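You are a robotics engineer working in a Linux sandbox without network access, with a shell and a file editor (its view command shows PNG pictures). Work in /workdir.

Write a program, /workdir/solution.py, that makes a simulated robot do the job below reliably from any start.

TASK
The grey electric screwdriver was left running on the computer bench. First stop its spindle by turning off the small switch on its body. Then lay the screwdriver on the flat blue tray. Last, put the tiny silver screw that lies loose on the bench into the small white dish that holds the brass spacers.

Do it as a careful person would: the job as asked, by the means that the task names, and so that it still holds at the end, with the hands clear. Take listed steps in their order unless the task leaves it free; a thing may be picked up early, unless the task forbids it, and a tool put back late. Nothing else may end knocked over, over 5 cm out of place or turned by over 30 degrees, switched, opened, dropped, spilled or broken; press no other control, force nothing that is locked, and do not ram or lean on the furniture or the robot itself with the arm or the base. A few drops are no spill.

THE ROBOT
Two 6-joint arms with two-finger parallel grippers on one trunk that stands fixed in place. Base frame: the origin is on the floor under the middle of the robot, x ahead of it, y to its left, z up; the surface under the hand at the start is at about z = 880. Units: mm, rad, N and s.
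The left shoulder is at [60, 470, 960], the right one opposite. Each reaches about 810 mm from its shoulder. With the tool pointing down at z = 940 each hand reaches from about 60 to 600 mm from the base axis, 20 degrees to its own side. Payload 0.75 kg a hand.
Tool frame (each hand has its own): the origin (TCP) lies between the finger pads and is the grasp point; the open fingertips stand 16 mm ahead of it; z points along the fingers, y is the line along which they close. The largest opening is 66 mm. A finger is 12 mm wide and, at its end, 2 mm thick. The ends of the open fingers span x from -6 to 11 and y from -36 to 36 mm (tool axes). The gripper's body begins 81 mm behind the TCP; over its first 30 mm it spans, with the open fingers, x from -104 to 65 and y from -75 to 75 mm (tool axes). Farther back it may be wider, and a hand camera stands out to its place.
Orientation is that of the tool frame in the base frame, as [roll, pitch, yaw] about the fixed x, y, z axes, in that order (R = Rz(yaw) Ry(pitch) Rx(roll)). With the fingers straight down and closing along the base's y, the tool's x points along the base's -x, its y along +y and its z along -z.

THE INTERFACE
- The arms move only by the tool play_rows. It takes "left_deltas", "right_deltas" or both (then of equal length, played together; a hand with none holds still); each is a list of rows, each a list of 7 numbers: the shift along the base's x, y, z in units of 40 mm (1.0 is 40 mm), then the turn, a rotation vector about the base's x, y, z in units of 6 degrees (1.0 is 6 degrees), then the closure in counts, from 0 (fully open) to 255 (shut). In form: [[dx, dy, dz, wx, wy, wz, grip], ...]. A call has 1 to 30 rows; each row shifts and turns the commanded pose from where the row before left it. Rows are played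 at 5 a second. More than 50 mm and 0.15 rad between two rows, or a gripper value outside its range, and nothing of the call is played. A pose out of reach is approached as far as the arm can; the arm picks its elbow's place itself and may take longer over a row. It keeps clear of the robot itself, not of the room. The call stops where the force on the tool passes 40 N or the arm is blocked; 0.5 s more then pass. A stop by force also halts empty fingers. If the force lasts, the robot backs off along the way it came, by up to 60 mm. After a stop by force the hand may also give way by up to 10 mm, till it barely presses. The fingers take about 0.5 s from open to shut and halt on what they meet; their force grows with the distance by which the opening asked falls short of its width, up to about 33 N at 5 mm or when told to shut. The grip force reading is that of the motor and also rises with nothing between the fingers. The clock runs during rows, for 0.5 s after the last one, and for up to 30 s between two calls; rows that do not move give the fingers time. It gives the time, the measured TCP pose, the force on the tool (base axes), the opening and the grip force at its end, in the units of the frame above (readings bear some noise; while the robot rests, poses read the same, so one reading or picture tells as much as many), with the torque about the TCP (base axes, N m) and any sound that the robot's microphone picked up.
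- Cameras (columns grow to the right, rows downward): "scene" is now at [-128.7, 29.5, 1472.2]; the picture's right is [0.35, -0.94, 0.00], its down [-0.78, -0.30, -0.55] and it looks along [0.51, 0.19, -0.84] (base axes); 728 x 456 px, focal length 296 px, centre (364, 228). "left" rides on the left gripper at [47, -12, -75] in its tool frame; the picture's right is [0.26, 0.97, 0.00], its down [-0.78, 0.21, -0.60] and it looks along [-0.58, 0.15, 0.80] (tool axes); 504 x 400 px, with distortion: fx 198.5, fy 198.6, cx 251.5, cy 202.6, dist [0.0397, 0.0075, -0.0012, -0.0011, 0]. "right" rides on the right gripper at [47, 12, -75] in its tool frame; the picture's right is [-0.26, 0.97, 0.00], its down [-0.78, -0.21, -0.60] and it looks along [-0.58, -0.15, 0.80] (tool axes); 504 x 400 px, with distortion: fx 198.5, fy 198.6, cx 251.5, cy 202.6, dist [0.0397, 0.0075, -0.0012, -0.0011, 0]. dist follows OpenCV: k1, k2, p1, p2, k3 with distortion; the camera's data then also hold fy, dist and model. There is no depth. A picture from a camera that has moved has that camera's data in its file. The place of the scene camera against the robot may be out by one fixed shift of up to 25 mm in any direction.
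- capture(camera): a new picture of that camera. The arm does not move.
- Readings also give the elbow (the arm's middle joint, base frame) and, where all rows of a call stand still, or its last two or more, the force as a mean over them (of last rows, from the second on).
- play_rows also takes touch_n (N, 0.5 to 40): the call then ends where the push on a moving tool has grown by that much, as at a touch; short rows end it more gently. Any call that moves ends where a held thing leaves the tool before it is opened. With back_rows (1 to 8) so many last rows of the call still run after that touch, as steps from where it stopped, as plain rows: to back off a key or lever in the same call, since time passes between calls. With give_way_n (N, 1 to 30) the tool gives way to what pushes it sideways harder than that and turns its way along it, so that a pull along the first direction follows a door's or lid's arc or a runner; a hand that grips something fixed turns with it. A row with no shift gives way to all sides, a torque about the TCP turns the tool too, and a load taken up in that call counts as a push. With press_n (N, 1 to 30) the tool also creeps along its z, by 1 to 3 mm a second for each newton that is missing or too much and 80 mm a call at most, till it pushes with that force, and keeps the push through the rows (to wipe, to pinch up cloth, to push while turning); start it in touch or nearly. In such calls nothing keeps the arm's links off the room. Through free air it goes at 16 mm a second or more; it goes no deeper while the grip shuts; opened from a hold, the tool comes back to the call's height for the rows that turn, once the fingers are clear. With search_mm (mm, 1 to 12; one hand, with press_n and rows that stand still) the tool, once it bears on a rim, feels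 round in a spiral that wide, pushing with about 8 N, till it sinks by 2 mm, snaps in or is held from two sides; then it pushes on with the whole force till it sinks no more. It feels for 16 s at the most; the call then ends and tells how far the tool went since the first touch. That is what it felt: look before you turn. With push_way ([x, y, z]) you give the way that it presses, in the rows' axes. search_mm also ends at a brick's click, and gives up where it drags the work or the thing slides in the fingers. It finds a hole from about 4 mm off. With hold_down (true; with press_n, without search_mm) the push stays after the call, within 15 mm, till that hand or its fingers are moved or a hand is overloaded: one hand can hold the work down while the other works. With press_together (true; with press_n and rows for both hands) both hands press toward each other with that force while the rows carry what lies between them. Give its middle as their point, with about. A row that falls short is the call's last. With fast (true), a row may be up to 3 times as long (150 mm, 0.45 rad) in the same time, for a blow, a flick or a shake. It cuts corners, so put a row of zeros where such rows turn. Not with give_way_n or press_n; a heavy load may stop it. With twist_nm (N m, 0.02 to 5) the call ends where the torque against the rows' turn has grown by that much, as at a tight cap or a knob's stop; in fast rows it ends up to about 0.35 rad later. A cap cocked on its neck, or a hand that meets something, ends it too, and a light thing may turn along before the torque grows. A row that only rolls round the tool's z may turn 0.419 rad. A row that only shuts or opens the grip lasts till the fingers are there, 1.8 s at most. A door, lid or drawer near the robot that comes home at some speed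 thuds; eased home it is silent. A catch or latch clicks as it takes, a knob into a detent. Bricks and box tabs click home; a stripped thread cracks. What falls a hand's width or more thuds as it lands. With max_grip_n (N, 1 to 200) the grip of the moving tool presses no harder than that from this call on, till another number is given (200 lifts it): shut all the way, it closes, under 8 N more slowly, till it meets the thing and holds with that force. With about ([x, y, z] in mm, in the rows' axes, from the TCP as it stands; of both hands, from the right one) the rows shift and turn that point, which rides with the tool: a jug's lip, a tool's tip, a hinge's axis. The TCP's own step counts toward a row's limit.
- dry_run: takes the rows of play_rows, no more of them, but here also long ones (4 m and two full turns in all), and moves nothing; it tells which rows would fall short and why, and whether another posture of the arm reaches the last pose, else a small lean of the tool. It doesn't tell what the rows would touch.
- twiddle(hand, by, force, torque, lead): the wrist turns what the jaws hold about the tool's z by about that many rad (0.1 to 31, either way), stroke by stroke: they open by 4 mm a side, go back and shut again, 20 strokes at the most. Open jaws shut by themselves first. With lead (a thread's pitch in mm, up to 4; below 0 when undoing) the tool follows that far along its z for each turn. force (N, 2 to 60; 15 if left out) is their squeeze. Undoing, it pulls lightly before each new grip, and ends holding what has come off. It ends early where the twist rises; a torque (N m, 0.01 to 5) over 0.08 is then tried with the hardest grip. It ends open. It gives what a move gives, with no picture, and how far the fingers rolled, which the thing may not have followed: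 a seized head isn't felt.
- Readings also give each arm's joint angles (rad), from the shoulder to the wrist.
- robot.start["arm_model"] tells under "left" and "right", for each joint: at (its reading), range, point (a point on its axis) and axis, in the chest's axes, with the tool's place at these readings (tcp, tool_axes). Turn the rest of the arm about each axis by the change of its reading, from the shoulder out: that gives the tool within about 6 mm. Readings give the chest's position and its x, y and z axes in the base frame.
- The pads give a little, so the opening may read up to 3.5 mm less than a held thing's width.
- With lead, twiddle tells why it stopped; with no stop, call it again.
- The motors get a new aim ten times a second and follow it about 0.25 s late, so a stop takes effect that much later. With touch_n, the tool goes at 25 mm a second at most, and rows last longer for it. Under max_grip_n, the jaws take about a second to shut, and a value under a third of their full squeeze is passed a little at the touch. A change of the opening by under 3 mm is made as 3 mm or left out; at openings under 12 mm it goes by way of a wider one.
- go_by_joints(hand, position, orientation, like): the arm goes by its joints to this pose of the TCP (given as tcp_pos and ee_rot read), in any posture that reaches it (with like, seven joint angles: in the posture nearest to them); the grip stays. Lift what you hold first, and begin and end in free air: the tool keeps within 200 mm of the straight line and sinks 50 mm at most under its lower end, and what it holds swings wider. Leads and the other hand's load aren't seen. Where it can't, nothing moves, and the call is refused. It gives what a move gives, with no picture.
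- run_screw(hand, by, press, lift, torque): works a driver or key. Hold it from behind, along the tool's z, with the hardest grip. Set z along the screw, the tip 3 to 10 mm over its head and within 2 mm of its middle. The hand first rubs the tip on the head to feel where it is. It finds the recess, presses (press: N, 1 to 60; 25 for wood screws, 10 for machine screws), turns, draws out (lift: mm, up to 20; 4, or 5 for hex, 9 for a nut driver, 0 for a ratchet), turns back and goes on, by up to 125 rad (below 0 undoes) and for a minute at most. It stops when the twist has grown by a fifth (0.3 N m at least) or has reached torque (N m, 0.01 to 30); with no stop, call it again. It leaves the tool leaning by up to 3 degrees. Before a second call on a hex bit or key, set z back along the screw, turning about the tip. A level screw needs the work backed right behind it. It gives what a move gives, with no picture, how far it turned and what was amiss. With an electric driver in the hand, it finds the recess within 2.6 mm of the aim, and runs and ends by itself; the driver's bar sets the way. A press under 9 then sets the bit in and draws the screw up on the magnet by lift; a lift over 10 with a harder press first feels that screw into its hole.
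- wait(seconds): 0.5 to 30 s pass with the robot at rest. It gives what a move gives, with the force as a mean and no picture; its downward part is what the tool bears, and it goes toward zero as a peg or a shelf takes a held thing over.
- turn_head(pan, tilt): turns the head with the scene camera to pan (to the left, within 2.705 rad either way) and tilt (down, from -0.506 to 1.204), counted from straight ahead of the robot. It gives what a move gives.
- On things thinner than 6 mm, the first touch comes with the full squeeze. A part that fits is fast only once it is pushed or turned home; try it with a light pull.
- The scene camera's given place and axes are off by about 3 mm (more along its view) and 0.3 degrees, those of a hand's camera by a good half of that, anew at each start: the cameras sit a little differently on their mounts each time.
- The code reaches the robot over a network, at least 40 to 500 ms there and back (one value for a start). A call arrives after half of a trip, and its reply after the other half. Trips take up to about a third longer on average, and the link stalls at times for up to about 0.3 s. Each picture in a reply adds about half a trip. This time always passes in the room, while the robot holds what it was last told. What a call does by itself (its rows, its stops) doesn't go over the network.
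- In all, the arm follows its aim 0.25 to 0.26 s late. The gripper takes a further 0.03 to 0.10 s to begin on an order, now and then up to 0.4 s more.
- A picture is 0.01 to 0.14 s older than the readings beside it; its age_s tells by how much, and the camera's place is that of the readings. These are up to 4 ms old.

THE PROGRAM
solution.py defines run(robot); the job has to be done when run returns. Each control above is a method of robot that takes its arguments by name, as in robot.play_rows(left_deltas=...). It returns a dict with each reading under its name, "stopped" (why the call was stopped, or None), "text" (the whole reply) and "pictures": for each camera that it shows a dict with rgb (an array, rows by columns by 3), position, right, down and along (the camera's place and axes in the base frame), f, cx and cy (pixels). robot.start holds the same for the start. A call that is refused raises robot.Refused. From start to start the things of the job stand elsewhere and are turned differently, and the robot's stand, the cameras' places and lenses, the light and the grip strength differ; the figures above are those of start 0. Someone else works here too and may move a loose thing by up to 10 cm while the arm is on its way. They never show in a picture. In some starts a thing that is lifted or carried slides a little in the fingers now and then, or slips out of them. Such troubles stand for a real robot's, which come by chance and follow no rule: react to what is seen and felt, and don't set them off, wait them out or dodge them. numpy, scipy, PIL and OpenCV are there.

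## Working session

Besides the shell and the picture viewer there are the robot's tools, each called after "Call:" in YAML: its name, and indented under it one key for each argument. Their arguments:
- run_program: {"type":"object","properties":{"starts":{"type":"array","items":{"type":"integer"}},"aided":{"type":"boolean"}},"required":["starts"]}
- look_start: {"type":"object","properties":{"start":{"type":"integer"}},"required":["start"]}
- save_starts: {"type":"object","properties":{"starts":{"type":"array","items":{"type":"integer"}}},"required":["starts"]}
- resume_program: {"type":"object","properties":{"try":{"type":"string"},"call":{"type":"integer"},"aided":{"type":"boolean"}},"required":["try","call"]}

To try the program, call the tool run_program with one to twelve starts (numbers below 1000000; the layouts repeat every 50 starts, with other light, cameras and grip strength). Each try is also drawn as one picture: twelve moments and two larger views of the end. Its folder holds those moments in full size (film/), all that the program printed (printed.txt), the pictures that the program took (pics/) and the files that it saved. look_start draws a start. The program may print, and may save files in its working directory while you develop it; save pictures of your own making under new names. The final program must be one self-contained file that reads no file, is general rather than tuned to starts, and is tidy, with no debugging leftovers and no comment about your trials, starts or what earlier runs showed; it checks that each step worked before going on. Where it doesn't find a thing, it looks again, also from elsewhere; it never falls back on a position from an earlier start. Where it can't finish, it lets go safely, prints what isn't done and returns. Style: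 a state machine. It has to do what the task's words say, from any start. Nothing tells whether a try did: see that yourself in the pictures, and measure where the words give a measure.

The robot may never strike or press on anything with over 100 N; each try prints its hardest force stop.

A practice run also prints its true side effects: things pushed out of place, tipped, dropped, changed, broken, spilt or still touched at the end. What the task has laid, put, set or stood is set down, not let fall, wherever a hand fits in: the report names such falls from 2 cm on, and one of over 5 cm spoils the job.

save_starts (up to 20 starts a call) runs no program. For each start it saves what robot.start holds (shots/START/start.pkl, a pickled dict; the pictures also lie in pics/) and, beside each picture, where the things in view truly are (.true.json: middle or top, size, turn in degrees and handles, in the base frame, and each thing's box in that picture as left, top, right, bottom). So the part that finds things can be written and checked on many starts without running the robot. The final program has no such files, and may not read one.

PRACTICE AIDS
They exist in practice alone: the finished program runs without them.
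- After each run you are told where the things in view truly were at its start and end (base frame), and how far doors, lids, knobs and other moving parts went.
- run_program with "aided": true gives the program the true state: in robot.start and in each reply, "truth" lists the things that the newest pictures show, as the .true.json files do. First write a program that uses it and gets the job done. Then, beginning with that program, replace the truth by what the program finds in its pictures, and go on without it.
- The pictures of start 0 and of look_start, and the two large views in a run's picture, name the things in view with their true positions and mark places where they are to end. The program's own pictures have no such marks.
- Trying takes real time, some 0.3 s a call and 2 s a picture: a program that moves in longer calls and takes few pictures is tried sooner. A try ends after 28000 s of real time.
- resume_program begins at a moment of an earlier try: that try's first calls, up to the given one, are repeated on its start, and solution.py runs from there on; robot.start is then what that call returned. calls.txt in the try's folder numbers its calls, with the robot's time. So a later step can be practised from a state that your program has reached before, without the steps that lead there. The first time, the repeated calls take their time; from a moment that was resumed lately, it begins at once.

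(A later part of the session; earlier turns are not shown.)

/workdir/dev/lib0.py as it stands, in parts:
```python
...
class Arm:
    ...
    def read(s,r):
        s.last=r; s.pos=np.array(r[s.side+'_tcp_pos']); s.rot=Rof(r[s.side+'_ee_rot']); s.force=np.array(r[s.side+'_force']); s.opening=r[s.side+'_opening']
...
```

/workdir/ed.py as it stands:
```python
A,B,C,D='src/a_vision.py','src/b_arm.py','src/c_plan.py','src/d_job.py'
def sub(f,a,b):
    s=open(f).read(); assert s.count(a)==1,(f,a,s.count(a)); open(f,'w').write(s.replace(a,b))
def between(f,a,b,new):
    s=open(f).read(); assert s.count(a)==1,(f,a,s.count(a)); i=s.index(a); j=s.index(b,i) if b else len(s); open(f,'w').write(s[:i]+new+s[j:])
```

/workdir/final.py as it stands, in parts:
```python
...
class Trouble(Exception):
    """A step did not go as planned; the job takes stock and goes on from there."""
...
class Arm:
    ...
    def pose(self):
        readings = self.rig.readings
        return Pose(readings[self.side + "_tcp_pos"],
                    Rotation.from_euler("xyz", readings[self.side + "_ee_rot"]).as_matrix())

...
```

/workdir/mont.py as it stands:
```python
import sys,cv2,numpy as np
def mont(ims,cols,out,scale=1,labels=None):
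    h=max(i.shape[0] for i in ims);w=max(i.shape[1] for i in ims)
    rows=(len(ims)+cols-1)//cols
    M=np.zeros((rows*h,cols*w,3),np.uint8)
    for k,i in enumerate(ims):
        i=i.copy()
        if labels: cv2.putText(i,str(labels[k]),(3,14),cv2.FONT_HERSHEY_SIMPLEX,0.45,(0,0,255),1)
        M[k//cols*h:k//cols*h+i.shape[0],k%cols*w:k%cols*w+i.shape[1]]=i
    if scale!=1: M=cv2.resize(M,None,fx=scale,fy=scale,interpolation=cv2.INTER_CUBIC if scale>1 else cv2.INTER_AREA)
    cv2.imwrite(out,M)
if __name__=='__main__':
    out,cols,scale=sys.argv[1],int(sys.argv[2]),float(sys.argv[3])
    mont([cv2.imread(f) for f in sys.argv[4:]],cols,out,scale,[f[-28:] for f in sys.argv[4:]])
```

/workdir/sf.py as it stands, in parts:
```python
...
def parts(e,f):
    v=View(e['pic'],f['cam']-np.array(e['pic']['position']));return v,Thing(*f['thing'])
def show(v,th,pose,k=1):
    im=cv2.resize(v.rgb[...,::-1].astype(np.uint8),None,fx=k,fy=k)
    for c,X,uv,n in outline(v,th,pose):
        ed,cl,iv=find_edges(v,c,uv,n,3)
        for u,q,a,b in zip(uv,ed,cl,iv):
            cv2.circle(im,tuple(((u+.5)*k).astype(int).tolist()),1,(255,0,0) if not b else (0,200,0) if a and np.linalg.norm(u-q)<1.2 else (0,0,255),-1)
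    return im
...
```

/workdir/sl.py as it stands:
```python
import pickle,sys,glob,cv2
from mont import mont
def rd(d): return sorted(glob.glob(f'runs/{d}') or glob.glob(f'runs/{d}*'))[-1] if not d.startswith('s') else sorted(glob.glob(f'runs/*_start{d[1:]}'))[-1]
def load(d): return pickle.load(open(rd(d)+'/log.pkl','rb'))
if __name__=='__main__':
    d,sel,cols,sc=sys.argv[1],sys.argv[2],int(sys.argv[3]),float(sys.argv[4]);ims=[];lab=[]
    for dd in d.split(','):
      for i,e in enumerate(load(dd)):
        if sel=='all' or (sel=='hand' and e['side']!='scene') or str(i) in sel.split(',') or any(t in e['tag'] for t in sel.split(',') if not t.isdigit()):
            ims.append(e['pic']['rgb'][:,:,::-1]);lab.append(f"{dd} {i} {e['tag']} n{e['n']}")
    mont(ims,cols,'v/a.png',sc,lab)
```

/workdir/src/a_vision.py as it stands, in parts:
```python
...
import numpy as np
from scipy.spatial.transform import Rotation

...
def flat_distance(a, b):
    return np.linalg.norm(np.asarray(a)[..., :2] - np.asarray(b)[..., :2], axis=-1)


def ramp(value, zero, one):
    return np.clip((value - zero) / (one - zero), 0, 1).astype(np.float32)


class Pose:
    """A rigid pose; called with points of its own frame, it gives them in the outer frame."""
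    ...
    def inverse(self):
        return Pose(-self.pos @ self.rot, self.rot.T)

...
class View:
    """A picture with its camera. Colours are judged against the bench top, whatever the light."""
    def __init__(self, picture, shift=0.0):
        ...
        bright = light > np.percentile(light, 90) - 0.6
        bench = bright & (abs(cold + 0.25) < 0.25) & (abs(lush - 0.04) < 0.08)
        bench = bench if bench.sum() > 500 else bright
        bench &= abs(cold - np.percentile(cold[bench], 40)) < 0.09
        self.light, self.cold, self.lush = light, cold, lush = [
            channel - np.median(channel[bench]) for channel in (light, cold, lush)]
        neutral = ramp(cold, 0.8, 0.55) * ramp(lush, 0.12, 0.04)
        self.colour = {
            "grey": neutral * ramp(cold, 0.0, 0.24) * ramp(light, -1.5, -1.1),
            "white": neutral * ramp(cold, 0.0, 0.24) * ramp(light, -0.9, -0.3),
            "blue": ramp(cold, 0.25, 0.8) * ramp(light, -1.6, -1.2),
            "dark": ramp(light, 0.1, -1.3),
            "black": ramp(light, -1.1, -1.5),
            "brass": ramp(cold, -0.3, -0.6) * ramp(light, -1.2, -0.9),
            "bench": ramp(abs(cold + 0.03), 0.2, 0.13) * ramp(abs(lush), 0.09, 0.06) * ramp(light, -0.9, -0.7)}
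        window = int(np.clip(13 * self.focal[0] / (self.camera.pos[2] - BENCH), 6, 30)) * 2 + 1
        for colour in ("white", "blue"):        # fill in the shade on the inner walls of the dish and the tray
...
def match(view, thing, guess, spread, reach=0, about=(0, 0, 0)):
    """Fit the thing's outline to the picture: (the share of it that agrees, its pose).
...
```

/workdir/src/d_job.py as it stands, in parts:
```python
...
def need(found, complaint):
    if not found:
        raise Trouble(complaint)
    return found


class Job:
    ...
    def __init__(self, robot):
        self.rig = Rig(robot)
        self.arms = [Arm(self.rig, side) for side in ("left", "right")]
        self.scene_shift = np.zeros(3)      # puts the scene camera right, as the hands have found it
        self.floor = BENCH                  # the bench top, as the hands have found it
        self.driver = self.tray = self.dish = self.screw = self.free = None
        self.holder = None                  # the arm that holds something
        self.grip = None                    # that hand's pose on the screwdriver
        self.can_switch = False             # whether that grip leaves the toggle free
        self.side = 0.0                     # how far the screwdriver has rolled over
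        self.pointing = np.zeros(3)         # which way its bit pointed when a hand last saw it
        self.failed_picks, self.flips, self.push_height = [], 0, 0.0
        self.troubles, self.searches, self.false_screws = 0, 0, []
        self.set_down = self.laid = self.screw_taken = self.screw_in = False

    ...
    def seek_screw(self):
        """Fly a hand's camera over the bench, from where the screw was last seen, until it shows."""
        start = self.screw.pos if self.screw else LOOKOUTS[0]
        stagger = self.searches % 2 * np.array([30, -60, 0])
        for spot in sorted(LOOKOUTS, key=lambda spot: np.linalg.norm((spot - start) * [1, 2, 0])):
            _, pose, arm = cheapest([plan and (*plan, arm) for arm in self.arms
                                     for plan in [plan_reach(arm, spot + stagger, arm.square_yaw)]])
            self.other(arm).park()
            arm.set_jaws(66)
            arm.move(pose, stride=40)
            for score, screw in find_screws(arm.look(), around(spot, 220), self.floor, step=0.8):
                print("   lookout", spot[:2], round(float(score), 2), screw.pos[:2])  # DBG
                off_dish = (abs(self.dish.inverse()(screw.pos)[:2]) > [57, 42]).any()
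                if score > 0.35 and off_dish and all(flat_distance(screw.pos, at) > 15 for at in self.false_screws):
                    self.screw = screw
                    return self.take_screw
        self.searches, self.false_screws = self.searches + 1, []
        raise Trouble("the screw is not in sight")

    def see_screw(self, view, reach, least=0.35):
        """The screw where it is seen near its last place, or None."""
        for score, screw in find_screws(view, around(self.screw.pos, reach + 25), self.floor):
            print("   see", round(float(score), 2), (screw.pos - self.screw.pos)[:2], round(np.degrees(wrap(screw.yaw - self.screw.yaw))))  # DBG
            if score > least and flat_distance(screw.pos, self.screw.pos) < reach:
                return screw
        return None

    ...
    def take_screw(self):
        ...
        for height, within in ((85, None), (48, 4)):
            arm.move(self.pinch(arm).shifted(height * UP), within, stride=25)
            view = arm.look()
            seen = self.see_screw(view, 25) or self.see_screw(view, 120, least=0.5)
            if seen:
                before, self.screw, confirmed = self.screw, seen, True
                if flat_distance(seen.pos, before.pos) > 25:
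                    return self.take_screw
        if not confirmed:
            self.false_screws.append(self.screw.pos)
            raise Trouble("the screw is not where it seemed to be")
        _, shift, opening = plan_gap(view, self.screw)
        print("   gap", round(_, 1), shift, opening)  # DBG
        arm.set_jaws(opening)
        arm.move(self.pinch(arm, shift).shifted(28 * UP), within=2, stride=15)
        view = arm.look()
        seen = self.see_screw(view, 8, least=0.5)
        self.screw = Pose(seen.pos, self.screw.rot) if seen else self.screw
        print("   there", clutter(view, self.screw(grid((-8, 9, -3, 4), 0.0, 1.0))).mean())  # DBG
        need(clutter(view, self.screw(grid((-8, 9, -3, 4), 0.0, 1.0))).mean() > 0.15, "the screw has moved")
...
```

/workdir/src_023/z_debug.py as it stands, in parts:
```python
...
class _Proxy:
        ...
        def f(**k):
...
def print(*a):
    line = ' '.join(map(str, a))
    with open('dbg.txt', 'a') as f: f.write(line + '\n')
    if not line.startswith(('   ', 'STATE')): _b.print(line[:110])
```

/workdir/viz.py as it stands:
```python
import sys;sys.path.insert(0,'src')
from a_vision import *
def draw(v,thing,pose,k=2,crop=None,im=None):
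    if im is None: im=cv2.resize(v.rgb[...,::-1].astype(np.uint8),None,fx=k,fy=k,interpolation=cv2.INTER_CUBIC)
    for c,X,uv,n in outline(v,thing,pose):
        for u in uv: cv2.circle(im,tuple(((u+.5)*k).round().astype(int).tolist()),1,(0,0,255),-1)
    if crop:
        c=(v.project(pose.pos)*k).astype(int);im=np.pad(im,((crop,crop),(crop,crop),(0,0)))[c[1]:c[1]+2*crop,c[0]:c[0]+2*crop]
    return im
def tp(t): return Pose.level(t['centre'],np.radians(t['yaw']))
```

```bash
cd /workdir && python3 - <<'E'
from ed import *
between(D,'                off_dish = (abs(','''    def see_screw''','''                tries = sum(flat_distance(screw.pos, place) < 15 for place in self.tried_places)
                if score > 0.35 and tries < 2 and (abs(self.dish.inverse()(screw.pos)[:2]) > [53, 38]).any():
                    self.screw = screw
                    self.tried_places.append(screw.pos)
                    return self.take_screw
        self.searches, self.tried_places = self.searches + 1, []
        raise Trouble("the screw is not in sight")

''')
sub(D,'self.troubles, self.searches, self.false_screws = 0, 0, []','self.troubles, self.searches, self.tried_places = 0, 0, []')
sub(D,'''        if not confirmed:
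            self.false_screws.append(self.screw.pos)
            raise Trouble("the screw is not where it seemed to be")
''','''        need(confirmed, "the screw is not where it seemed to be")
''')
E
grep -n false_screws src/*.py; grep -n "STATE\|Trouble\|identify\|held\|grip" runs/023_start62/dbg.txt | cut -c1-200; cat t_id.py
```

```text
1:STATE survey 0.0
2:STATE take_driver 6.1
4:   identify 0.0 0.74+0.93 0.71+0.02 0.73+0.19 0.61+0.08 0.68+0.01 0.68+0.01 0.75+0.93 0.71+0.02 0.74+0.19 0.61+0.08 0.69+0.01 0.69+0.01
8:   grip 25.8 [-17.9   7.6  21.2] [ -4.1 -12.3   0. ] 869
9:STATE go_on_with_driver 34.5
10:   held None None 0.21 lean 0.20
11:STATE pass_driver 34.5
14:STATE survey 65.8
15:STATE take_driver 71.9
17:   identify 0.0 0.97+1.00 0.84+0.00 0.85+0.20 0.75+0.17 0.85+0.05 0.85+0.00 0.97+1.00 0.85+0.00 0.86+0.20 0.76+0.17 0.85+0.05 0.84+0.00
21:   grip 28.5 [-19.8   1.3  13.8] [-8.9 -2.5  0. ] 874
22:STATE go_on_with_driver 95.7
23:   held [1.1 2.2 6.3] [0.1 0.9 0.2] 0.67 lean 0.64
24:STATE show_switch 95.7
26:   stopped stopped in row 1 (left hand): the held thing left the tool; the commanded pose is now the  call 98
27:Trouble: the left arm stopped: stopped in row 1 (left hand): the held thing left the tool; the commanded pose is now the measured one
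28:STATE recover 97.4
29:STATE survey 99.2
30:STATE take_driver 104.6
32:   identify 0.0 0.98+1.00 0.76+0.00 0.76+0.04 0.71+0.14 0.76+0.00 0.76+0.00 0.98+1.00 0.76+0.00 0.76+0.04 0.71+0.14 0.76+0.00 0.76+0.00
36:   grip 25.5 [-17.4   0.5  15.2] [-6.9 -5.4  0. ] 873
37:STATE go_on_with_driver 134.0
38:   held [1.  1.1 6.8] [ 0.1  0.8 -0.6] 0.71 lean 0.67
39:STATE show_switch 134.0
41:   held [0.7 0.9 0.2] [2.2 0.9 0.1] 0.65 lean 0.56
42:STATE flip_switch 151.0
48:   held [0.1 0.  1.1] [0.2 0.1 0.1] 0.62 lean -0.36
49:STATE go_on_with_driver 172.7
50:   held [ 0.  -0.2 -0.3] [ 0.1 -0.3 -0. ] 0.66 lean -0.32
51:STATE lay_driver 172.7
52:STATE pass_driver 172.7
55:STATE survey 192.6
56:STATE take_driver 197.7
58:   identify 0.0 0.93+1.00 0.84+0.09 0.83+0.00 0.76+0.09 0.86+0.19 0.85+0.33 0.81+1.00 0.85+0.09 0.83+0.00 0.76+0.09 0.86+0.20 0.85+0.33
62:   grip 25.5 [-19.3  -0.   10.2] [-14.7   0.7   0. ] 885
63:   stopped stopped in row 1 (right hand): the held thing left the tool; the commanded pose is now the call 223
64:Trouble: the right arm stopped: stopped in row 1 (right hand): the held thing left the tool; the commanded pose is now the measured one
65:STATE recover 223.3
66:STATE survey 225.3
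67:STATE take_driver 230.8
69:   identify -1.5707963267948966 0.10+0.25 0.36+0.11 0.32+0.59 0.08+0.12 0.27+0.00 0.28+0.04 0.57+0.28 0.75+0.05 0.74+0.13 0.59+0.11 0.71+0.00 0.71+0.04
70:STATE take_driver 239.3
72:   identify -1.5707963267948966 0.62+0.05 0.72+0.02 0.72+0.09 0.66+0.03 0.75+0.00 0.73+0.23 0.64+0.03 0.73+0.01 0.73+0.12 0.68+0.02 0.76+0.00 0.74+0.29
73:STATE take_driver 242.9
75:   identify -1.5707963267948966 0.74+0.00 0.84+0.00 0.82+0.30 0.74+0.17 0.82+0.09 0.82+0.23 0.75+0.00 0.85+0.00 0.84+0.30 0.75+0.20 0.83+0.12 0.83+0.25
79:   grip 25.5 [-20.7  -0.8  12.5] [-14.7   0.7   0. ] 886
80:STATE go_on_with_driver 271.9
81:   held [ 1.9 -2.7 -1.6] [-0.1 -4.2  1. ] 0.52 lean 0.01
82:STATE lay_driver 271.9
84:   held [1.4 1.4 7.4] [ 1.1 -3.7  0.4] 0.57 lean 0.01
87:STATE survey 310.1
88:STATE seek_screw 318.6
91:STATE take_screw 327.5
99:STATE place_screw 357.1
103:STATE check_dish 379.3
106:STATE survey 384.5
# identify_driver on all logged hover pictures, against the pose that the run went on with
import sys,glob,pickle,time
exec(open('src/a_vision.py').read()); TD=[]
np.set_printoptions(precision=0,suppress=True,linewidth=200,legacy='1.25')
from sl import load
from multiprocessing import Pool
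cv2.setNumThreads(1)
def job(d):
    L=load(d[5:]);out=[]
    for i,e in enumerate(L):
        if e['tag'].startswith('take_driver') and L[i-1]['tag'].startswith('survey') and e['side']!='scene':
            f=L[i-1]['fits'][-1];p=Pose(*f['last']);ray=p.pos-f['cam'];p=p.shifted(ray*(893-p.pos[2])/ray[2])
            shift=e['fits'][0]['cam']-np.array(e['pic']['position']) if e['fits'] else 0
            v=View(e['pic'],shift);off=False
            for x in L[:i]:
                off|='lay_driver' in x['tag']
            t=time.time();res=identify_driver(v,p,off)
            nxt=L[i+2]['fits'][0] if L[i+1]['side']=='scene' and 'take_driver' in L[i+1]['tag'] else None
            g=nxt and Pose(*nxt['guess'])
            err=g and res and (round(float(np.linalg.norm(g.pos-res[1].pos)),1),round(np.degrees(wrap(g.yaw-res[1].yaw))))
            out.append((err,f"{d[5:]} {i} {res and ('%.1f'%res[0],res[1].pos,round(np.degrees(res[1].yaw)))} err {err} {' '.join(TD)} {time.time()-t:.1f}s"));TD.clear()
    return out
if __name__=='__main__':
    with Pool(2) as p:R=sum(p.map(job,sorted(glob.glob('runs/019*')+glob.glob('runs/02*'))),[])
    for err,s in R:
        if not err or err[0]>5 or abs(err[1])>3: print(s)
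    print(len(R))
```

```bash
cd /workdir && sed -n 1,40p runs/023_start62/dbg.txt | cut -c1-150; cat sf.py; python3 sf.py 023_start62:1,3,4,5
```

```text
STATE survey 0.0
STATE take_driver 6.1
   pick left None (-0.0, array([-0.4, -0. ])) 0.3
   identify 0.0 0.74+0.93 0.71+0.02 0.73+0.19 0.61+0.08 0.68+0.01 0.68+0.01 0.75+0.93 0.71+0.02 0.74+0.19 0.61+0.08 0.69+0.01 0.69+0.01
   unmoved True 0.67
   fit [-2.5  8.8  8.8] 1 0.81
   fit [ 3.2 -5.3 -5.9] 5 0.53
   grip 25.8 [-17.9   7.6  21.2] [ -4.1 -12.3   0. ] 869
STATE go_on_with_driver 34.5
   held None None 0.21 lean 0.20
STATE pass_driver 34.5
   pass 1.3 [444. 108. 893.] -80
   down 2.1/6 1.9/6 1.3/8 0.9/12 0.8/14 [ 1.  -1.3  1. ] 4.8
STATE survey 65.8
STATE take_driver 71.9
   pick left 1.4 (-0.0, array([ 0.1, -0. ])) 0.15
   identify 0.0 0.97+1.00 0.84+0.00 0.85+0.20 0.75+0.17 0.85+0.05 0.85+0.00 0.97+1.00 0.85+0.00 0.86+0.20 0.76+0.17 0.85+0.05 0.84+0.00
   unmoved True 0.88
   fit [-0.   0.2  2.3] 1 0.73
   fit [ 1.9  1.5 -3.4] 5 0.78
   grip 28.5 [-19.8   1.3  13.8] [-8.9 -2.5  0. ] 874
STATE go_on_with_driver 95.7
   held [1.1 2.2 6.3] [0.1 0.9 0.2] 0.67 lean 0.64
STATE show_switch 95.7
   show 0.7 [420. 180. 933.] 60
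   stopped stopped in row 1 (left hand): the held thing left the tool; the commanded pose is now the  call 98
Trouble: the left arm stopped: stopped in row 1 (left hand): the held thing left the tool; the commanded pose is now the measured one
STATE recover 97.4
STATE survey 99.2
STATE take_driver 104.6
   pick left 1.2 (-0.0, array([ 0.1, -0. ])) 0.15
   identify 0.0 0.98+1.00 0.76+0.00 0.76+0.04 0.71+0.14 0.76+0.00 0.76+0.00 0.98+1.00 0.76+0.00 0.76+0.04 0.71+0.14 0.76+0.00 0.76+0.00
   unmoved True 0.88
   fit [-1.1  0.5  2. ] 0 0.88
   fit [ 1.7  0.7 -2.4] 6 0.67
   grip 25.5 [-17.4   0.5  15.2] [-6.9 -5.4  0. ] 873
STATE go_on_with_driver 134.0
   held [1.  1.1 6.8] [ 0.1  0.8 -0.6] 0.71 lean 0.67
STATE show_switch 134.0
   show 1.0 [420. 164. 933.] 65
# show logged fits: python3 sf.py run:idx,idx run:idx ... 
from viz import *
from sl import load
from mont import mont
def parts(e,f):
    v=View(e['pic'],f['cam']-np.array(e['pic']['position']));return v,Thing(*f['thing'])
def show(v,th,pose,k=1):
    im=cv2.resize(v.rgb[...,::-1].astype(np.uint8),None,fx=k,fy=k)
    for c,X,uv,n in outline(v,th,pose):
        ed,cl,iv=find_edges(v,c,uv,n,3)
        for u,q,a,b in zip(uv,ed,cl,iv):
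            cv2.circle(im,tuple(((u+.5)*k).astype(int).tolist()),1,(255,0,0) if not b else (0,200,0) if a and np.linalg.norm(u-q)<1.2 else (0,0,255),-1)
    return im
if __name__=='__main__':
    ims=[];lab=[]
    for a in sys.argv[1:]:
        d,sel=a.split(':');L=load(d)
        for i in map(int,sel.split(',')):
            e=L[i];f=e['fits'][-1];v,th=parts(e,f)
            ims.append(show(v,th,Pose(*(f['last'] or f['guess']))));lab.append(f"{d} {i} {f['info']}")
            ims.append(cv2.cvtColor((v.colour[th.patches[0][0]]*255).astype(np.uint8),cv2.COLOR_GRAY2BGR));lab.append('')
    mont(ims,4,'v/a.png',.9,lab)
```

View /workdir/v/a.png

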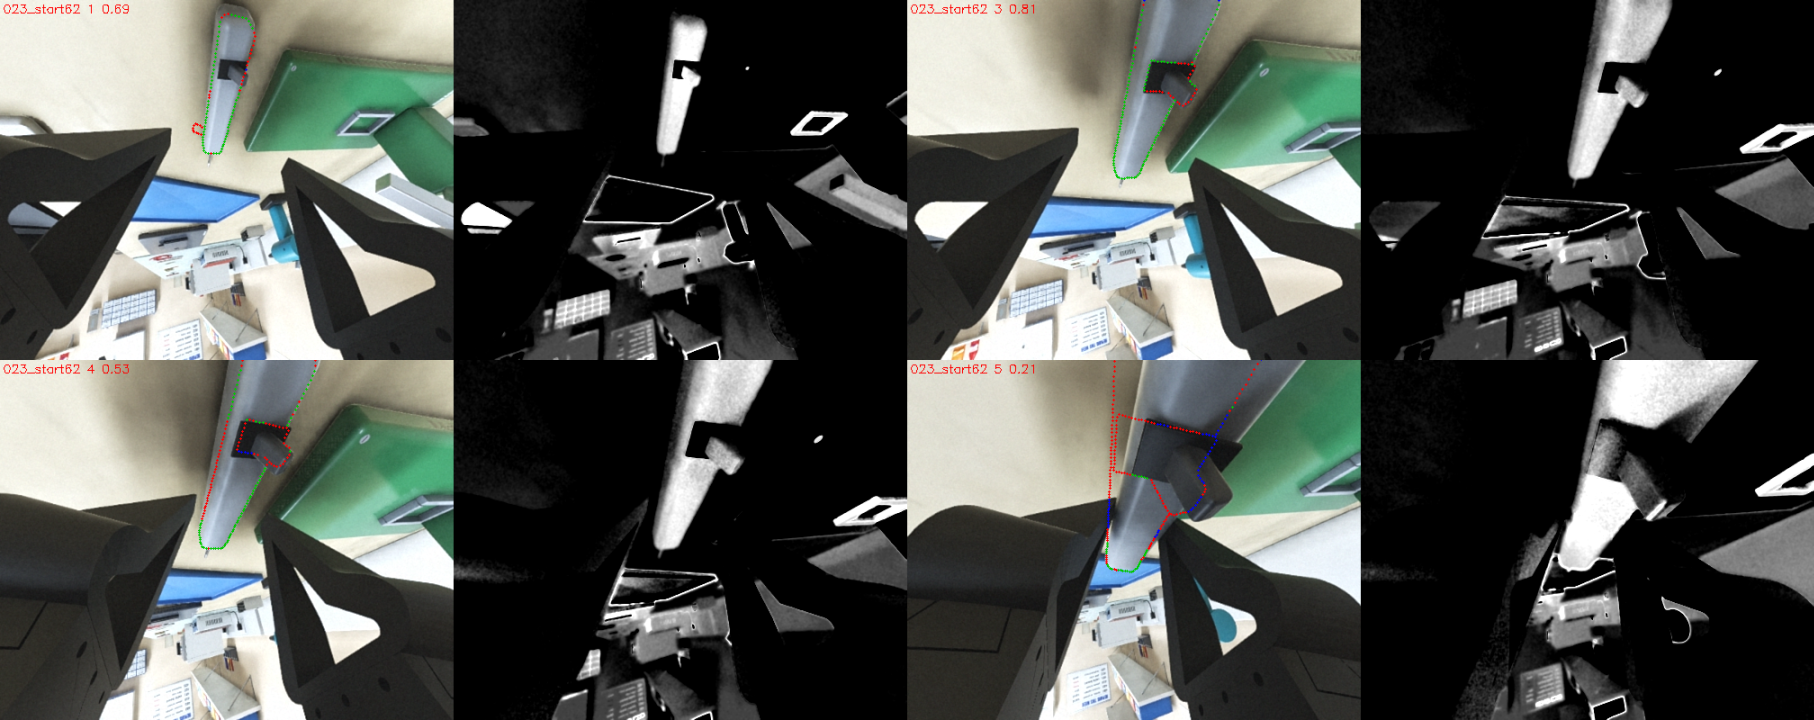

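```bash
cd /workdir && python3 - <<'E'
exec(open('src/a_vision.py').read()); TD=[]
np.set_printoptions(precision=2,suppress=True,linewidth=220,legacy='1.25')
from sl import load
from mont import mont
L=load('023_start62')
ims=[]
for i,row,c0,c1 in ((4,40,240,350),(4,150,212,290),(3,40,215,325)):
    v=View(L[i]['pic'])
    for n in ('light','cold','lush'): print(n,getattr(v,n)[row,c0:c1:4])
    print('grey',v.colour['grey'][row,c0:c1:4]); print()
for i in (3,4,5):
    v=View(L[i]['pic'])
    ims+=[v.rgb[:260,150:420,::-1].astype(np.uint8), cv2.cvtColor(np.clip(v.cold[:260,150:420]*300+128,0,255).astype(np.uint8),cv2.COLOR_GRAY2BGR)]
mont([np.ascontiguousarray(x) for x in ims],4,'v/a.png',1.6,['']*6)
E
```

```text
light [-1.42 -1.61 -0.89 -0.85 -0.78 -0.74 -0.49 -0.41 -0.39 -0.42 -0.45 -0.6  -0.69 -0.73 -0.75 -0.75 -0.76 -0.75 -0.72 -0.69 -0.65 -0.62 -0.63 -0.63 -0.57 -0.66 -0.63 -0.61]
cold [-0.11 -0.13  0.01  0.04  0.04  0.11  0.15  0.18  0.19  0.22  0.24  0.23  0.22  0.22  0.21  0.19  0.19  0.19  0.2   0.2   0.2   0.2   0.21  0.17  0.04 -0.14 -0.15 -0.16]
lush [-0.    0.04 -0.01 -0.01 -0.01 -0.   -0.01 -0.02 -0.02 -0.03 -0.03 -0.03 -0.02 -0.04 -0.03 -0.03 -0.03 -0.04 -0.03 -0.03 -0.02 -0.03 -0.02 -0.02  0.02  0.03  0.03  0.04]
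grey [0.   0.   0.05 0.18 0.19 0.45 0.63 0.73 0.81 0.9  1.   0.95 0.91 0.9  0.85 0.78 0.8  0.81 0.83 0.84 0.84 0.81 0.88 0.7  0.18 0.   0.   0.  ]

light [-1.53 -1.48 -0.41 -0.53 -0.39 -0.39 -0.38 -0.31 -0.27 -0.37 -0.46 -0.46 -0.48 -0.48 -0.49 -0.55 -0.62 -0.75 -1.1  -1.11]
cold [-0.17 -0.12 -0.1  -0.11  0.04  0.08  0.17  0.22  0.23  0.24  0.23  0.23  0.23  0.23  0.22  0.21  0.18  0.01 -0.16 -0.18]
lush [ 0.05  0.06  0.04  0.04  0.   -0.   -0.01 -0.02 -0.03 -0.02 -0.03 -0.03 -0.02 -0.02 -0.02 -0.04 -0.01  0.01  0.05  0.04]
grey [0.   0.   0.   0.   0.16 0.34 0.7  0.9  0.96 0.99 0.95 0.94 0.95 0.96 0.9  0.88 0.76 0.06 0.   0.  ]

light [-0.88 -0.9  -0.87 -0.83 -0.81 -0.83 -0.85 -0.93 -1.06 -1.22 -0.84 -0.81 -0.76 -0.63 -0.46 -0.42 -0.42 -0.44 -0.6  -0.69 -0.73 -0.74 -0.74 -0.72 -0.69 -0.71 -0.67 -0.64]
cold [-0.16 -0.16 -0.16 -0.15 -0.13 -0.14 -0.13 -0.12 -0.11 -0.08  0.05  0.08  0.07  0.14  0.19  0.19  0.22  0.23  0.22  0.2   0.19  0.18  0.19  0.2   0.19  0.2   0.19  0.2 ]
lush [ 0.03  0.03  0.04  0.03  0.02  0.05  0.03  0.03  0.02  0.02 -0.01  0.   -0.01 -0.01 -0.02 -0.02 -0.02 -0.02 -0.03 -0.03 -0.03 -0.02 -0.02 -0.02 -0.03 -0.02 -0.03 -0.02]
grey [0.   0.   0.   0.   0.   0.   0.   0.   0.   0.   0.19 0.32 0.3  0.59 0.77 0.78 0.9  0.98 0.92 0.85 0.78 0.73 0.78 0.82 0.78 0.83 0.78 0.85]
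```

View /workdir/v/a.png

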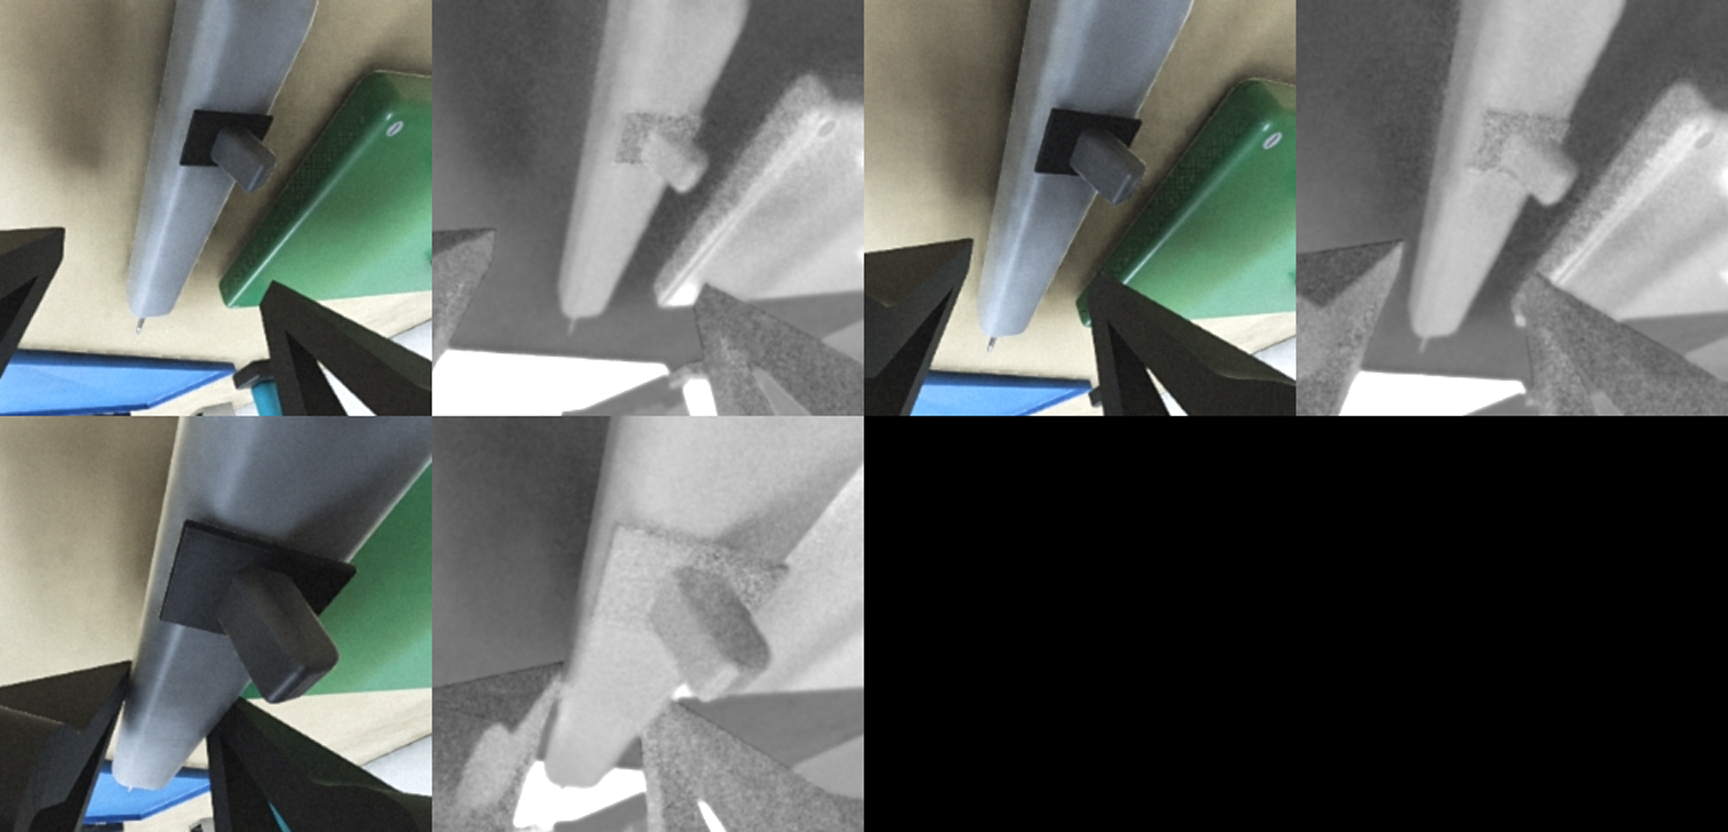

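```bash
cd /workdir && cat t_reg.py; python3 - <<'E'
import glob
exec(open('src/a_vision.py').read()); TD=[]
np.set_printoptions(precision=2,suppress=True,linewidth=220,legacy='1.25')
from sl import load
for d in sorted(glob.glob('runs/02[123]*')):
    L=load(d[5:]); row=[]
    for i in (0,1,3,4,5):
        v=View(L[i]['pic']); sh=(v.light>-0.9)&(v.light<-0.3)&(abs(v.lush)<0.08)&(v.cold>-0.3)&(v.cold<0.05)
        row.append('%.2f(%d)'%(np.median(v.cold[sh]),sh.sum()//1000))
    print(d[5:],*row)
E
```

```text
# regression: replay all logged matches with old and new vision
import sys,glob,pickle,numpy as np,cv2
from multiprocessing import Pool
cv2.setNumThreads(1)
def mod(p):
    G={}; exec(open(p).read().replace('TD.append','str'),G); return G
O,N=mod(sys.argv[1]),mod('src/a_vision.py')
def job(d):
    out=[]
    for i,e in enumerate(pickle.load(open(d+'/log.pkl','rb'))):
        fs=e.get('fits',[])
        if not fs: continue
        if 'take_driver' in e['tag'] and len(fs)==6: fs=[max(fs,key=lambda f:f['info'])]
        vs=[M['View'](e['pic'],fs[0]['cam']-np.array(e['pic']['position'])) for M in (O,N)]
        for f in fs:
            r=[M['match'](v,M['Thing'](*f['thing']),M['Pose'](*f['guess']),f['spread'],f['reach'],f['about']) for M,v in zip((O,N),vs)]
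            out.append((d[5:],i,e['tag'],e['side'],f['thing'][1][0][0] if f['thing'][1] else '',round(float(r[0][0]),2),round(float(r[1][0]),2),round(float(np.linalg.norm(r[0][1].pos-r[1][1].pos)),1)))
    return out
if __name__=='__main__':
    with Pool(2) as p: R=sum(p.map(job,sorted(sum([glob.glob(g) for g in sys.argv[2:]],[]))),[])
    for r in R:
        if r[7]>3 or r[6]<r[5]-.08: print(r)
    print(len(R))
021_start13 -0.24(37) -0.08(10) -0.08(9) -0.06(8) -0.07(5)
021_start15 -0.26(28) -0.12(12) -0.09(11) -0.07(10) -0.11(6)
021_start17 -0.21(31) -0.13(10) -0.12(14) -0.12(19) -0.12(5)
021_start20 -0.10(15) -0.13(15) -0.14(24) -0.16(29) -0.18(26)
021_start21 -0.25(26) -0.08(7) -0.11(14) -0.12(14) -0.13(19)
021_start22 -0.25(32) -0.08(6) -0.09(8) -0.07(7) -0.08(5)
021_start23 -0.24(37) -0.07(10) -0.06(13) -0.08(14) -0.12(22)
021_start26 -0.21(26) -0.10(14) -0.09(14) -0.10(14) -0.12(15)
021_start6 -0.16(20) -0.10(11) -0.10(18) -0.14(24) -0.16(31)
021_start8 -0.18(27) -0.05(9) -0.05(11) -0.05(14) -0.10(17)
022_start22 -0.25(32) -0.08(6) -0.09(8) -0.07(7) -0.08(5)
022_start27 -0.08(20) -0.06(10) -0.07(18) -0.07(16) -0.08(20)
022_start28 -0.23(30) -0.08(7) -0.08(11) -0.08(9) -0.11(7)
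022_start29 -0.19(29) -0.08(6) -0.08(8) -0.07(7) -0.07(4)
022_start30 -0.12(19) -0.08(9) -0.08(11) -0.08(14) -0.09(21)
022_start31 -0.13(21) -0.03(7) -0.01(9) -0.03(10) -0.06(7)
022_start32 -0.21(30) -0.04(5) -0.04(6) -0.03(5) -0.03(3)
022_start34 -0.25(28) -0.14(12) -0.13(16) -0.12(18) -0.24(27)
022_start35 -0.23(31) -0.09(12) -0.08(12) -0.23(30) -0.10(12)
022_start36 -0.10(16) -0.08(9) -0.05(10) -0.08(9) -0.12(16)
022_start37 -0.12(22) -0.08(9) -0.06(11) -0.08(18) -0.12(22)
022_start38 -0.09(17) -0.07(8) -0.06(10) -0.06(9) -0.09(17)
023_start39 -0.13(20) -0.04(9) -0.04(11) -0.03(11) -0.09(10)
023_start51 -0.24(38) -0.08(9) -0.09(11) -0.10(15) -0.11(19)
023_start54 -0.20(28) -0.09(9) -0.07(10) -0.07(9) -0.11(15)
023_start55 -0.26(26) -0.10(5) -0.08(7) -0.11(13) -0.10(13)
023_start60 -0.11(18) -0.10(10) -0.10(14) -0.10(17) -0.16(13)
023_start62 -0.23(28) -0.12(17) -0.14(24) -0.14(23) -0.15(11)
023_start75 -0.20(25) -0.08(9) -0.07(11) -0.10(12) -0.12(20)
023_start83 -0.22(29) -0.07(13) -0.06(18) -0.21(27) -0.04(13)
023_start85 -0.13(20) -0.06(10) -0.06(10) -0.08(12) -0.09(19)
023_start86 -0.22(37) -0.06(7) -0.04(9) -0.08(9) -0.11(16)
```

```bash
cd /workdir && cat > t_grey.py <<'E'
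import sys,glob,pickle,numpy as np,cv2,collections
from multiprocessing import Pool
cv2.setNumThreads(1)
np.set_printoptions(precision=3,suppress=True,linewidth=220,legacy='1.25')
S=open('src/a_vision.py').read().replace('TD.append','str')
old='"grey": neutral * ramp(cold, 0.0, 0.24) * ramp(light, -1.5, -1.1)'
assert old in S
V={'old':'ramp(cold, 0.0, 0.24)','s.08':'ramp(cold + 0.08 * ramp(light, 0, -0.5), 0.0, 0.24)','s.13':'ramp(cold + 0.13 * ramp(light, 0, -0.5), 0.0, 0.24)',
   'w-.08':'ramp(cold, -0.08, 0.22)','s.1b':'ramp(cold + 0.1 * ramp(light, 0, -0.5), -0.03, 0.24)'}
M={}
for k,s in V.items():
    M[k]={}; exec(S.replace(old,old.replace('ramp(cold, 0.0, 0.24)',s)),M[k])
def job(d):
    out=[];L=pickle.load(open(d+'/log.pkl','rb'))
    for i,e in enumerate(L):
        fs=e.get('fits',[])
        if not fs or e['side']=='scene': continue
        f=fs[0] if 'held' in e['tag'] else max(fs,key=lambda f:f['info'])
        if f['thing'][0]!=26: continue
        kind='id' if len(fs)>3 else e['tag'].split('/')[0]
        r=[]
        for m in M.values():
            a,p=m['match'](m['View'](e['pic'],f['cam']-np.array(e['pic']['position'])),m['Thing'](*f['thing']),m['Pose'](*f['guess']),f['spread'],f['reach'],f['about'])
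            rd=e['read']; hand=m['Pose'](rd[e['side']+'_tcp_pos'],m['Rotation'].from_euler('xyz',rd[e['side']+'_ee_rot']).as_matrix())
            r.append((a,p([-20,0,7]),(p.inverse()@hand).pos))
        out.append((d[5:],i,kind,r))
    return out
if __name__=='__main__':
    with Pool(2) as p: R=sum(p.map(job,sorted(glob.glob('runs/02[123]*'))),[])
    print(list(V))
    for kind in sorted({r[2] for r in R}):
        A=np.array([[x[0] for x in r[3]] for r in R if r[2]==kind]); print(kind,len(A),'mean',A.mean(0),'p10',np.percentile(A,10,axis=0),'min',A.min(0))
    Dd=np.array([[np.linalg.norm(x[1]-y[1]) for x,y in zip(a[3],b[3])] for a,b in zip(R,R[1:]) if a[2]==b[2]=='take_driver' and a[1]+1==b[1]])
    print('60 vs 32',Dd.mean(0),np.percentile(Dd,90,axis=0),Dd.max(0))
    pickle.dump(R,open('grey.pkl','wb'))
E
time python3 t_grey.py
```

```text
['old', 's.08', 's.13', 'w-.08', 's.1b']
flip_switch 96 mean [0.803 0.84  0.845 0.79  0.841] p10 [0.729 0.76  0.769 0.712 0.769] min [0.517 0.5   0.484 0.378 0.45 ]
id 75 mean [0.903 0.88  0.837 0.893 0.862] p10 [0.775 0.705 0.7   0.752 0.708] min [0. 0. 0. 0. 0.]
look_at_held 189 mean [0.76  0.836 0.849 0.771 0.844] p10 [0.585 0.703 0.75  0.602 0.732] min [0. 0. 0. 0. 0.]
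take_driver 131 mean [0.868 0.883 0.865 0.879 0.878] p10 [0.76  0.808 0.759 0.787 0.766] min [0. 0. 0. 0. 0.]
60 vs 32 [1.979 1.872 2.031 1.893 1.949] [2.824 2.679 3.017 2.902 2.781] [9.602 4.123 4.123 4.357 4.123]
real	1m13.115s
user	1m53.076s
sys	0m4.453s
```

```bash
cd /workdir && python3 - <<'E'
import pickle,numpy as np
R=pickle.load(open('grey.pkl','rb'))
for r in sorted(R,key=lambda r:r[3][1][0]-r[3][0][0])[:22]: print(r[:3],[round(float(x[0]),2) for x in r[3]],np.round(r[3][1][1]-r[3][0][1],1))
print([ (r[:3]) for r in R if r[3][1][0]<.5])
E
cp src/a_vision.py old_vision.py
python3 - <<'E'
import os,sys; sys.path.insert(0,'/workdir'); os.chdir('/workdir')
from ed import *
sub(A,'"grey": neutral * ramp(cold, 0.0, 0.24) * ramp(light, -1.5, -1.1)','"grey": neutral * ramp(cold + 0.08 * ramp(light, 0, -0.5), 0.0, 0.24) * ramp(light, -1.5, -1.1)')
E
cat viz.py | head -20
```

```text
('023_start83', 7, 'take_driver') [0.92, 0.66, 0.53, 0.8, 0.6] [0.2 0.1 0.9]
('022_start38', 19, 'id') [0.81, 0.58, 0.52, 0.45, 0.53] [ 1.4 13.6 -2.1]
('022_start35', 20, 'take_driver') [0.94, 0.81, 0.66, 0.92, 0.74] [0.2 0.2 1.2]
('022_start35', 17, 'id') [0.8, 0.67, 0.56, 0.71, 0.63] [-0.  -0.1  0.5]
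('021_start13', 3, 'take_driver') [0.94, 0.82, 0.84, 0.84, 0.79] [0.4 0.  0.8]
('023_start83', 5, 'id') [0.98, 0.86, 0.81, 0.99, 0.84] [-0.8  0.3  3.6]
('023_start39', 1, 'id') [0.97, 0.86, 0.8, 0.9, 0.83] [-2.3  0.9  7. ]
('022_start30', 14, 'id') [1.0, 0.89, 0.81, 0.99, 0.85] [-0.2 -0.4  0.6]
('022_start35', 19, 'take_driver') [0.91, 0.81, 0.69, 0.88, 0.77] [-0.  -0.2  0.4]
('023_start39', 4, 'take_driver') [0.9, 0.81, 0.74, 0.88, 0.8] [-0.   0.1  0.7]
('021_start8', 3, 'take_driver') [0.96, 0.87, 0.81, 0.91, 0.84] [-0.2  0.1  0.7]
('023_start83', 1, 'id') [0.99, 0.9, 0.78, 0.95, 0.83] [-0.2  0.5  1.6]
('021_start15', 14, 'id') [1.0, 0.91, 0.84, 0.98, 0.89] [-0.  -0.5  0.9]
('023_start51', 16, 'take_driver') [0.96, 0.87, 0.81, 0.93, 0.84] [-0.6 -1.   1.8]
('021_start22', 16, 'take_driver') [0.89, 0.8, 0.71, 0.86, 0.76] [-0.  -0.2  0.9]
('022_start35', 1, 'id') [0.95, 0.86, 0.76, 0.92, 0.84] [-0.2  0.2  1.2]
('022_start36', 17, 'take_driver') [0.91, 0.83, 0.78, 0.88, 0.81] [-0.1 -0.4  0.8]
('023_start60', 16, 'take_driver') [0.84, 0.76, 0.74, 0.76, 0.75] [-0.2 -0.6  2. ]
('023_start86', 1, 'id') [1.0, 0.92, 0.84, 0.94, 0.89] [-0.3  0.1  1.4]
('023_start51', 3, 'take_driver') [0.97, 0.9, 0.88, 0.89, 0.89] [0.6 0.3 2.3]
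('021_start8', 1, 'id') [0.96, 0.89, 0.83, 0.95, 0.87] [-0.2  0.2  1.2]
('021_start8', 4, 'take_driver') [0.97, 0.9, 0.81, 0.94, 0.85] [-0.1  0.1  0.7]
[('022_start30', 16, 'take_driver'), ('022_start35', 3, 'take_driver'), ('022_start35', 12, 'id'), ('022_start35', 15, 'id'), ('022_start35', 22, 'look_at_held'), ('022_start35', 27, 'look_at_held'), ('022_start36', 22, 'id'), ('023_start62', 5, 'look_at_held'), ('023_start83', 3, 'take_driver')]
import sys;sys.path.insert(0,'src')
from a_vision import *
def draw(v,thing,pose,k=2,crop=None,im=None):
    if im is None: im=cv2.resize(v.rgb[...,::-1].astype(np.uint8),None,fx=k,fy=k,interpolation=cv2.INTER_CUBIC)
    for c,X,uv,n in outline(v,thing,pose):
        for u in uv: cv2.circle(im,tuple(((u+.5)*k).round().astype(int).tolist()),1,(0,0,255),-1)
    if crop:
        c=(v.project(pose.pos)*k).astype(int);im=np.pad(im,((crop,crop),(crop,crop),(0,0)))[c[1]:c[1]+2*crop,c[0]:c[0]+2*crop]
    return im
def tp(t): return Pose.level(t['centre'],np.radians(t['yaw']))
```

```bash
cd /workdir && cat > sf2.py <<'E'
# re-match logged fits with the current vision and show them
from viz import *
from sl import load
from mont import mont
from sf import parts,show
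ims=[];lab=[]
for a in sys.argv[1:]:
    d,sel=a.split(':');L=load(d)
    for i in map(int,sel.split(',')):
        e=L[i];f=e['fits'][0] if 'held' in e['tag'] else max(e['fits'],key=lambda f:f['info']);v,th=parts(e,f)
        s,p=match(v,th,Pose(*f['guess']),f['spread'],f['reach'],f['about'])
        ims.append(show(v,th,p));lab.append(f"{d} {i} {f['info']} -> {s:.2f}")
        ims.append(cv2.cvtColor((v.colour[th.patches[0][0]]*255).astype(np.uint8),cv2.COLOR_GRAY2BGR));lab.append('')
mont(ims,4,'v/a.png',.9,lab)
E
python3 sf2.py 023_start83:7,3 022_start38:19 022_start35:20,17,22
```

```text
(no output)
```

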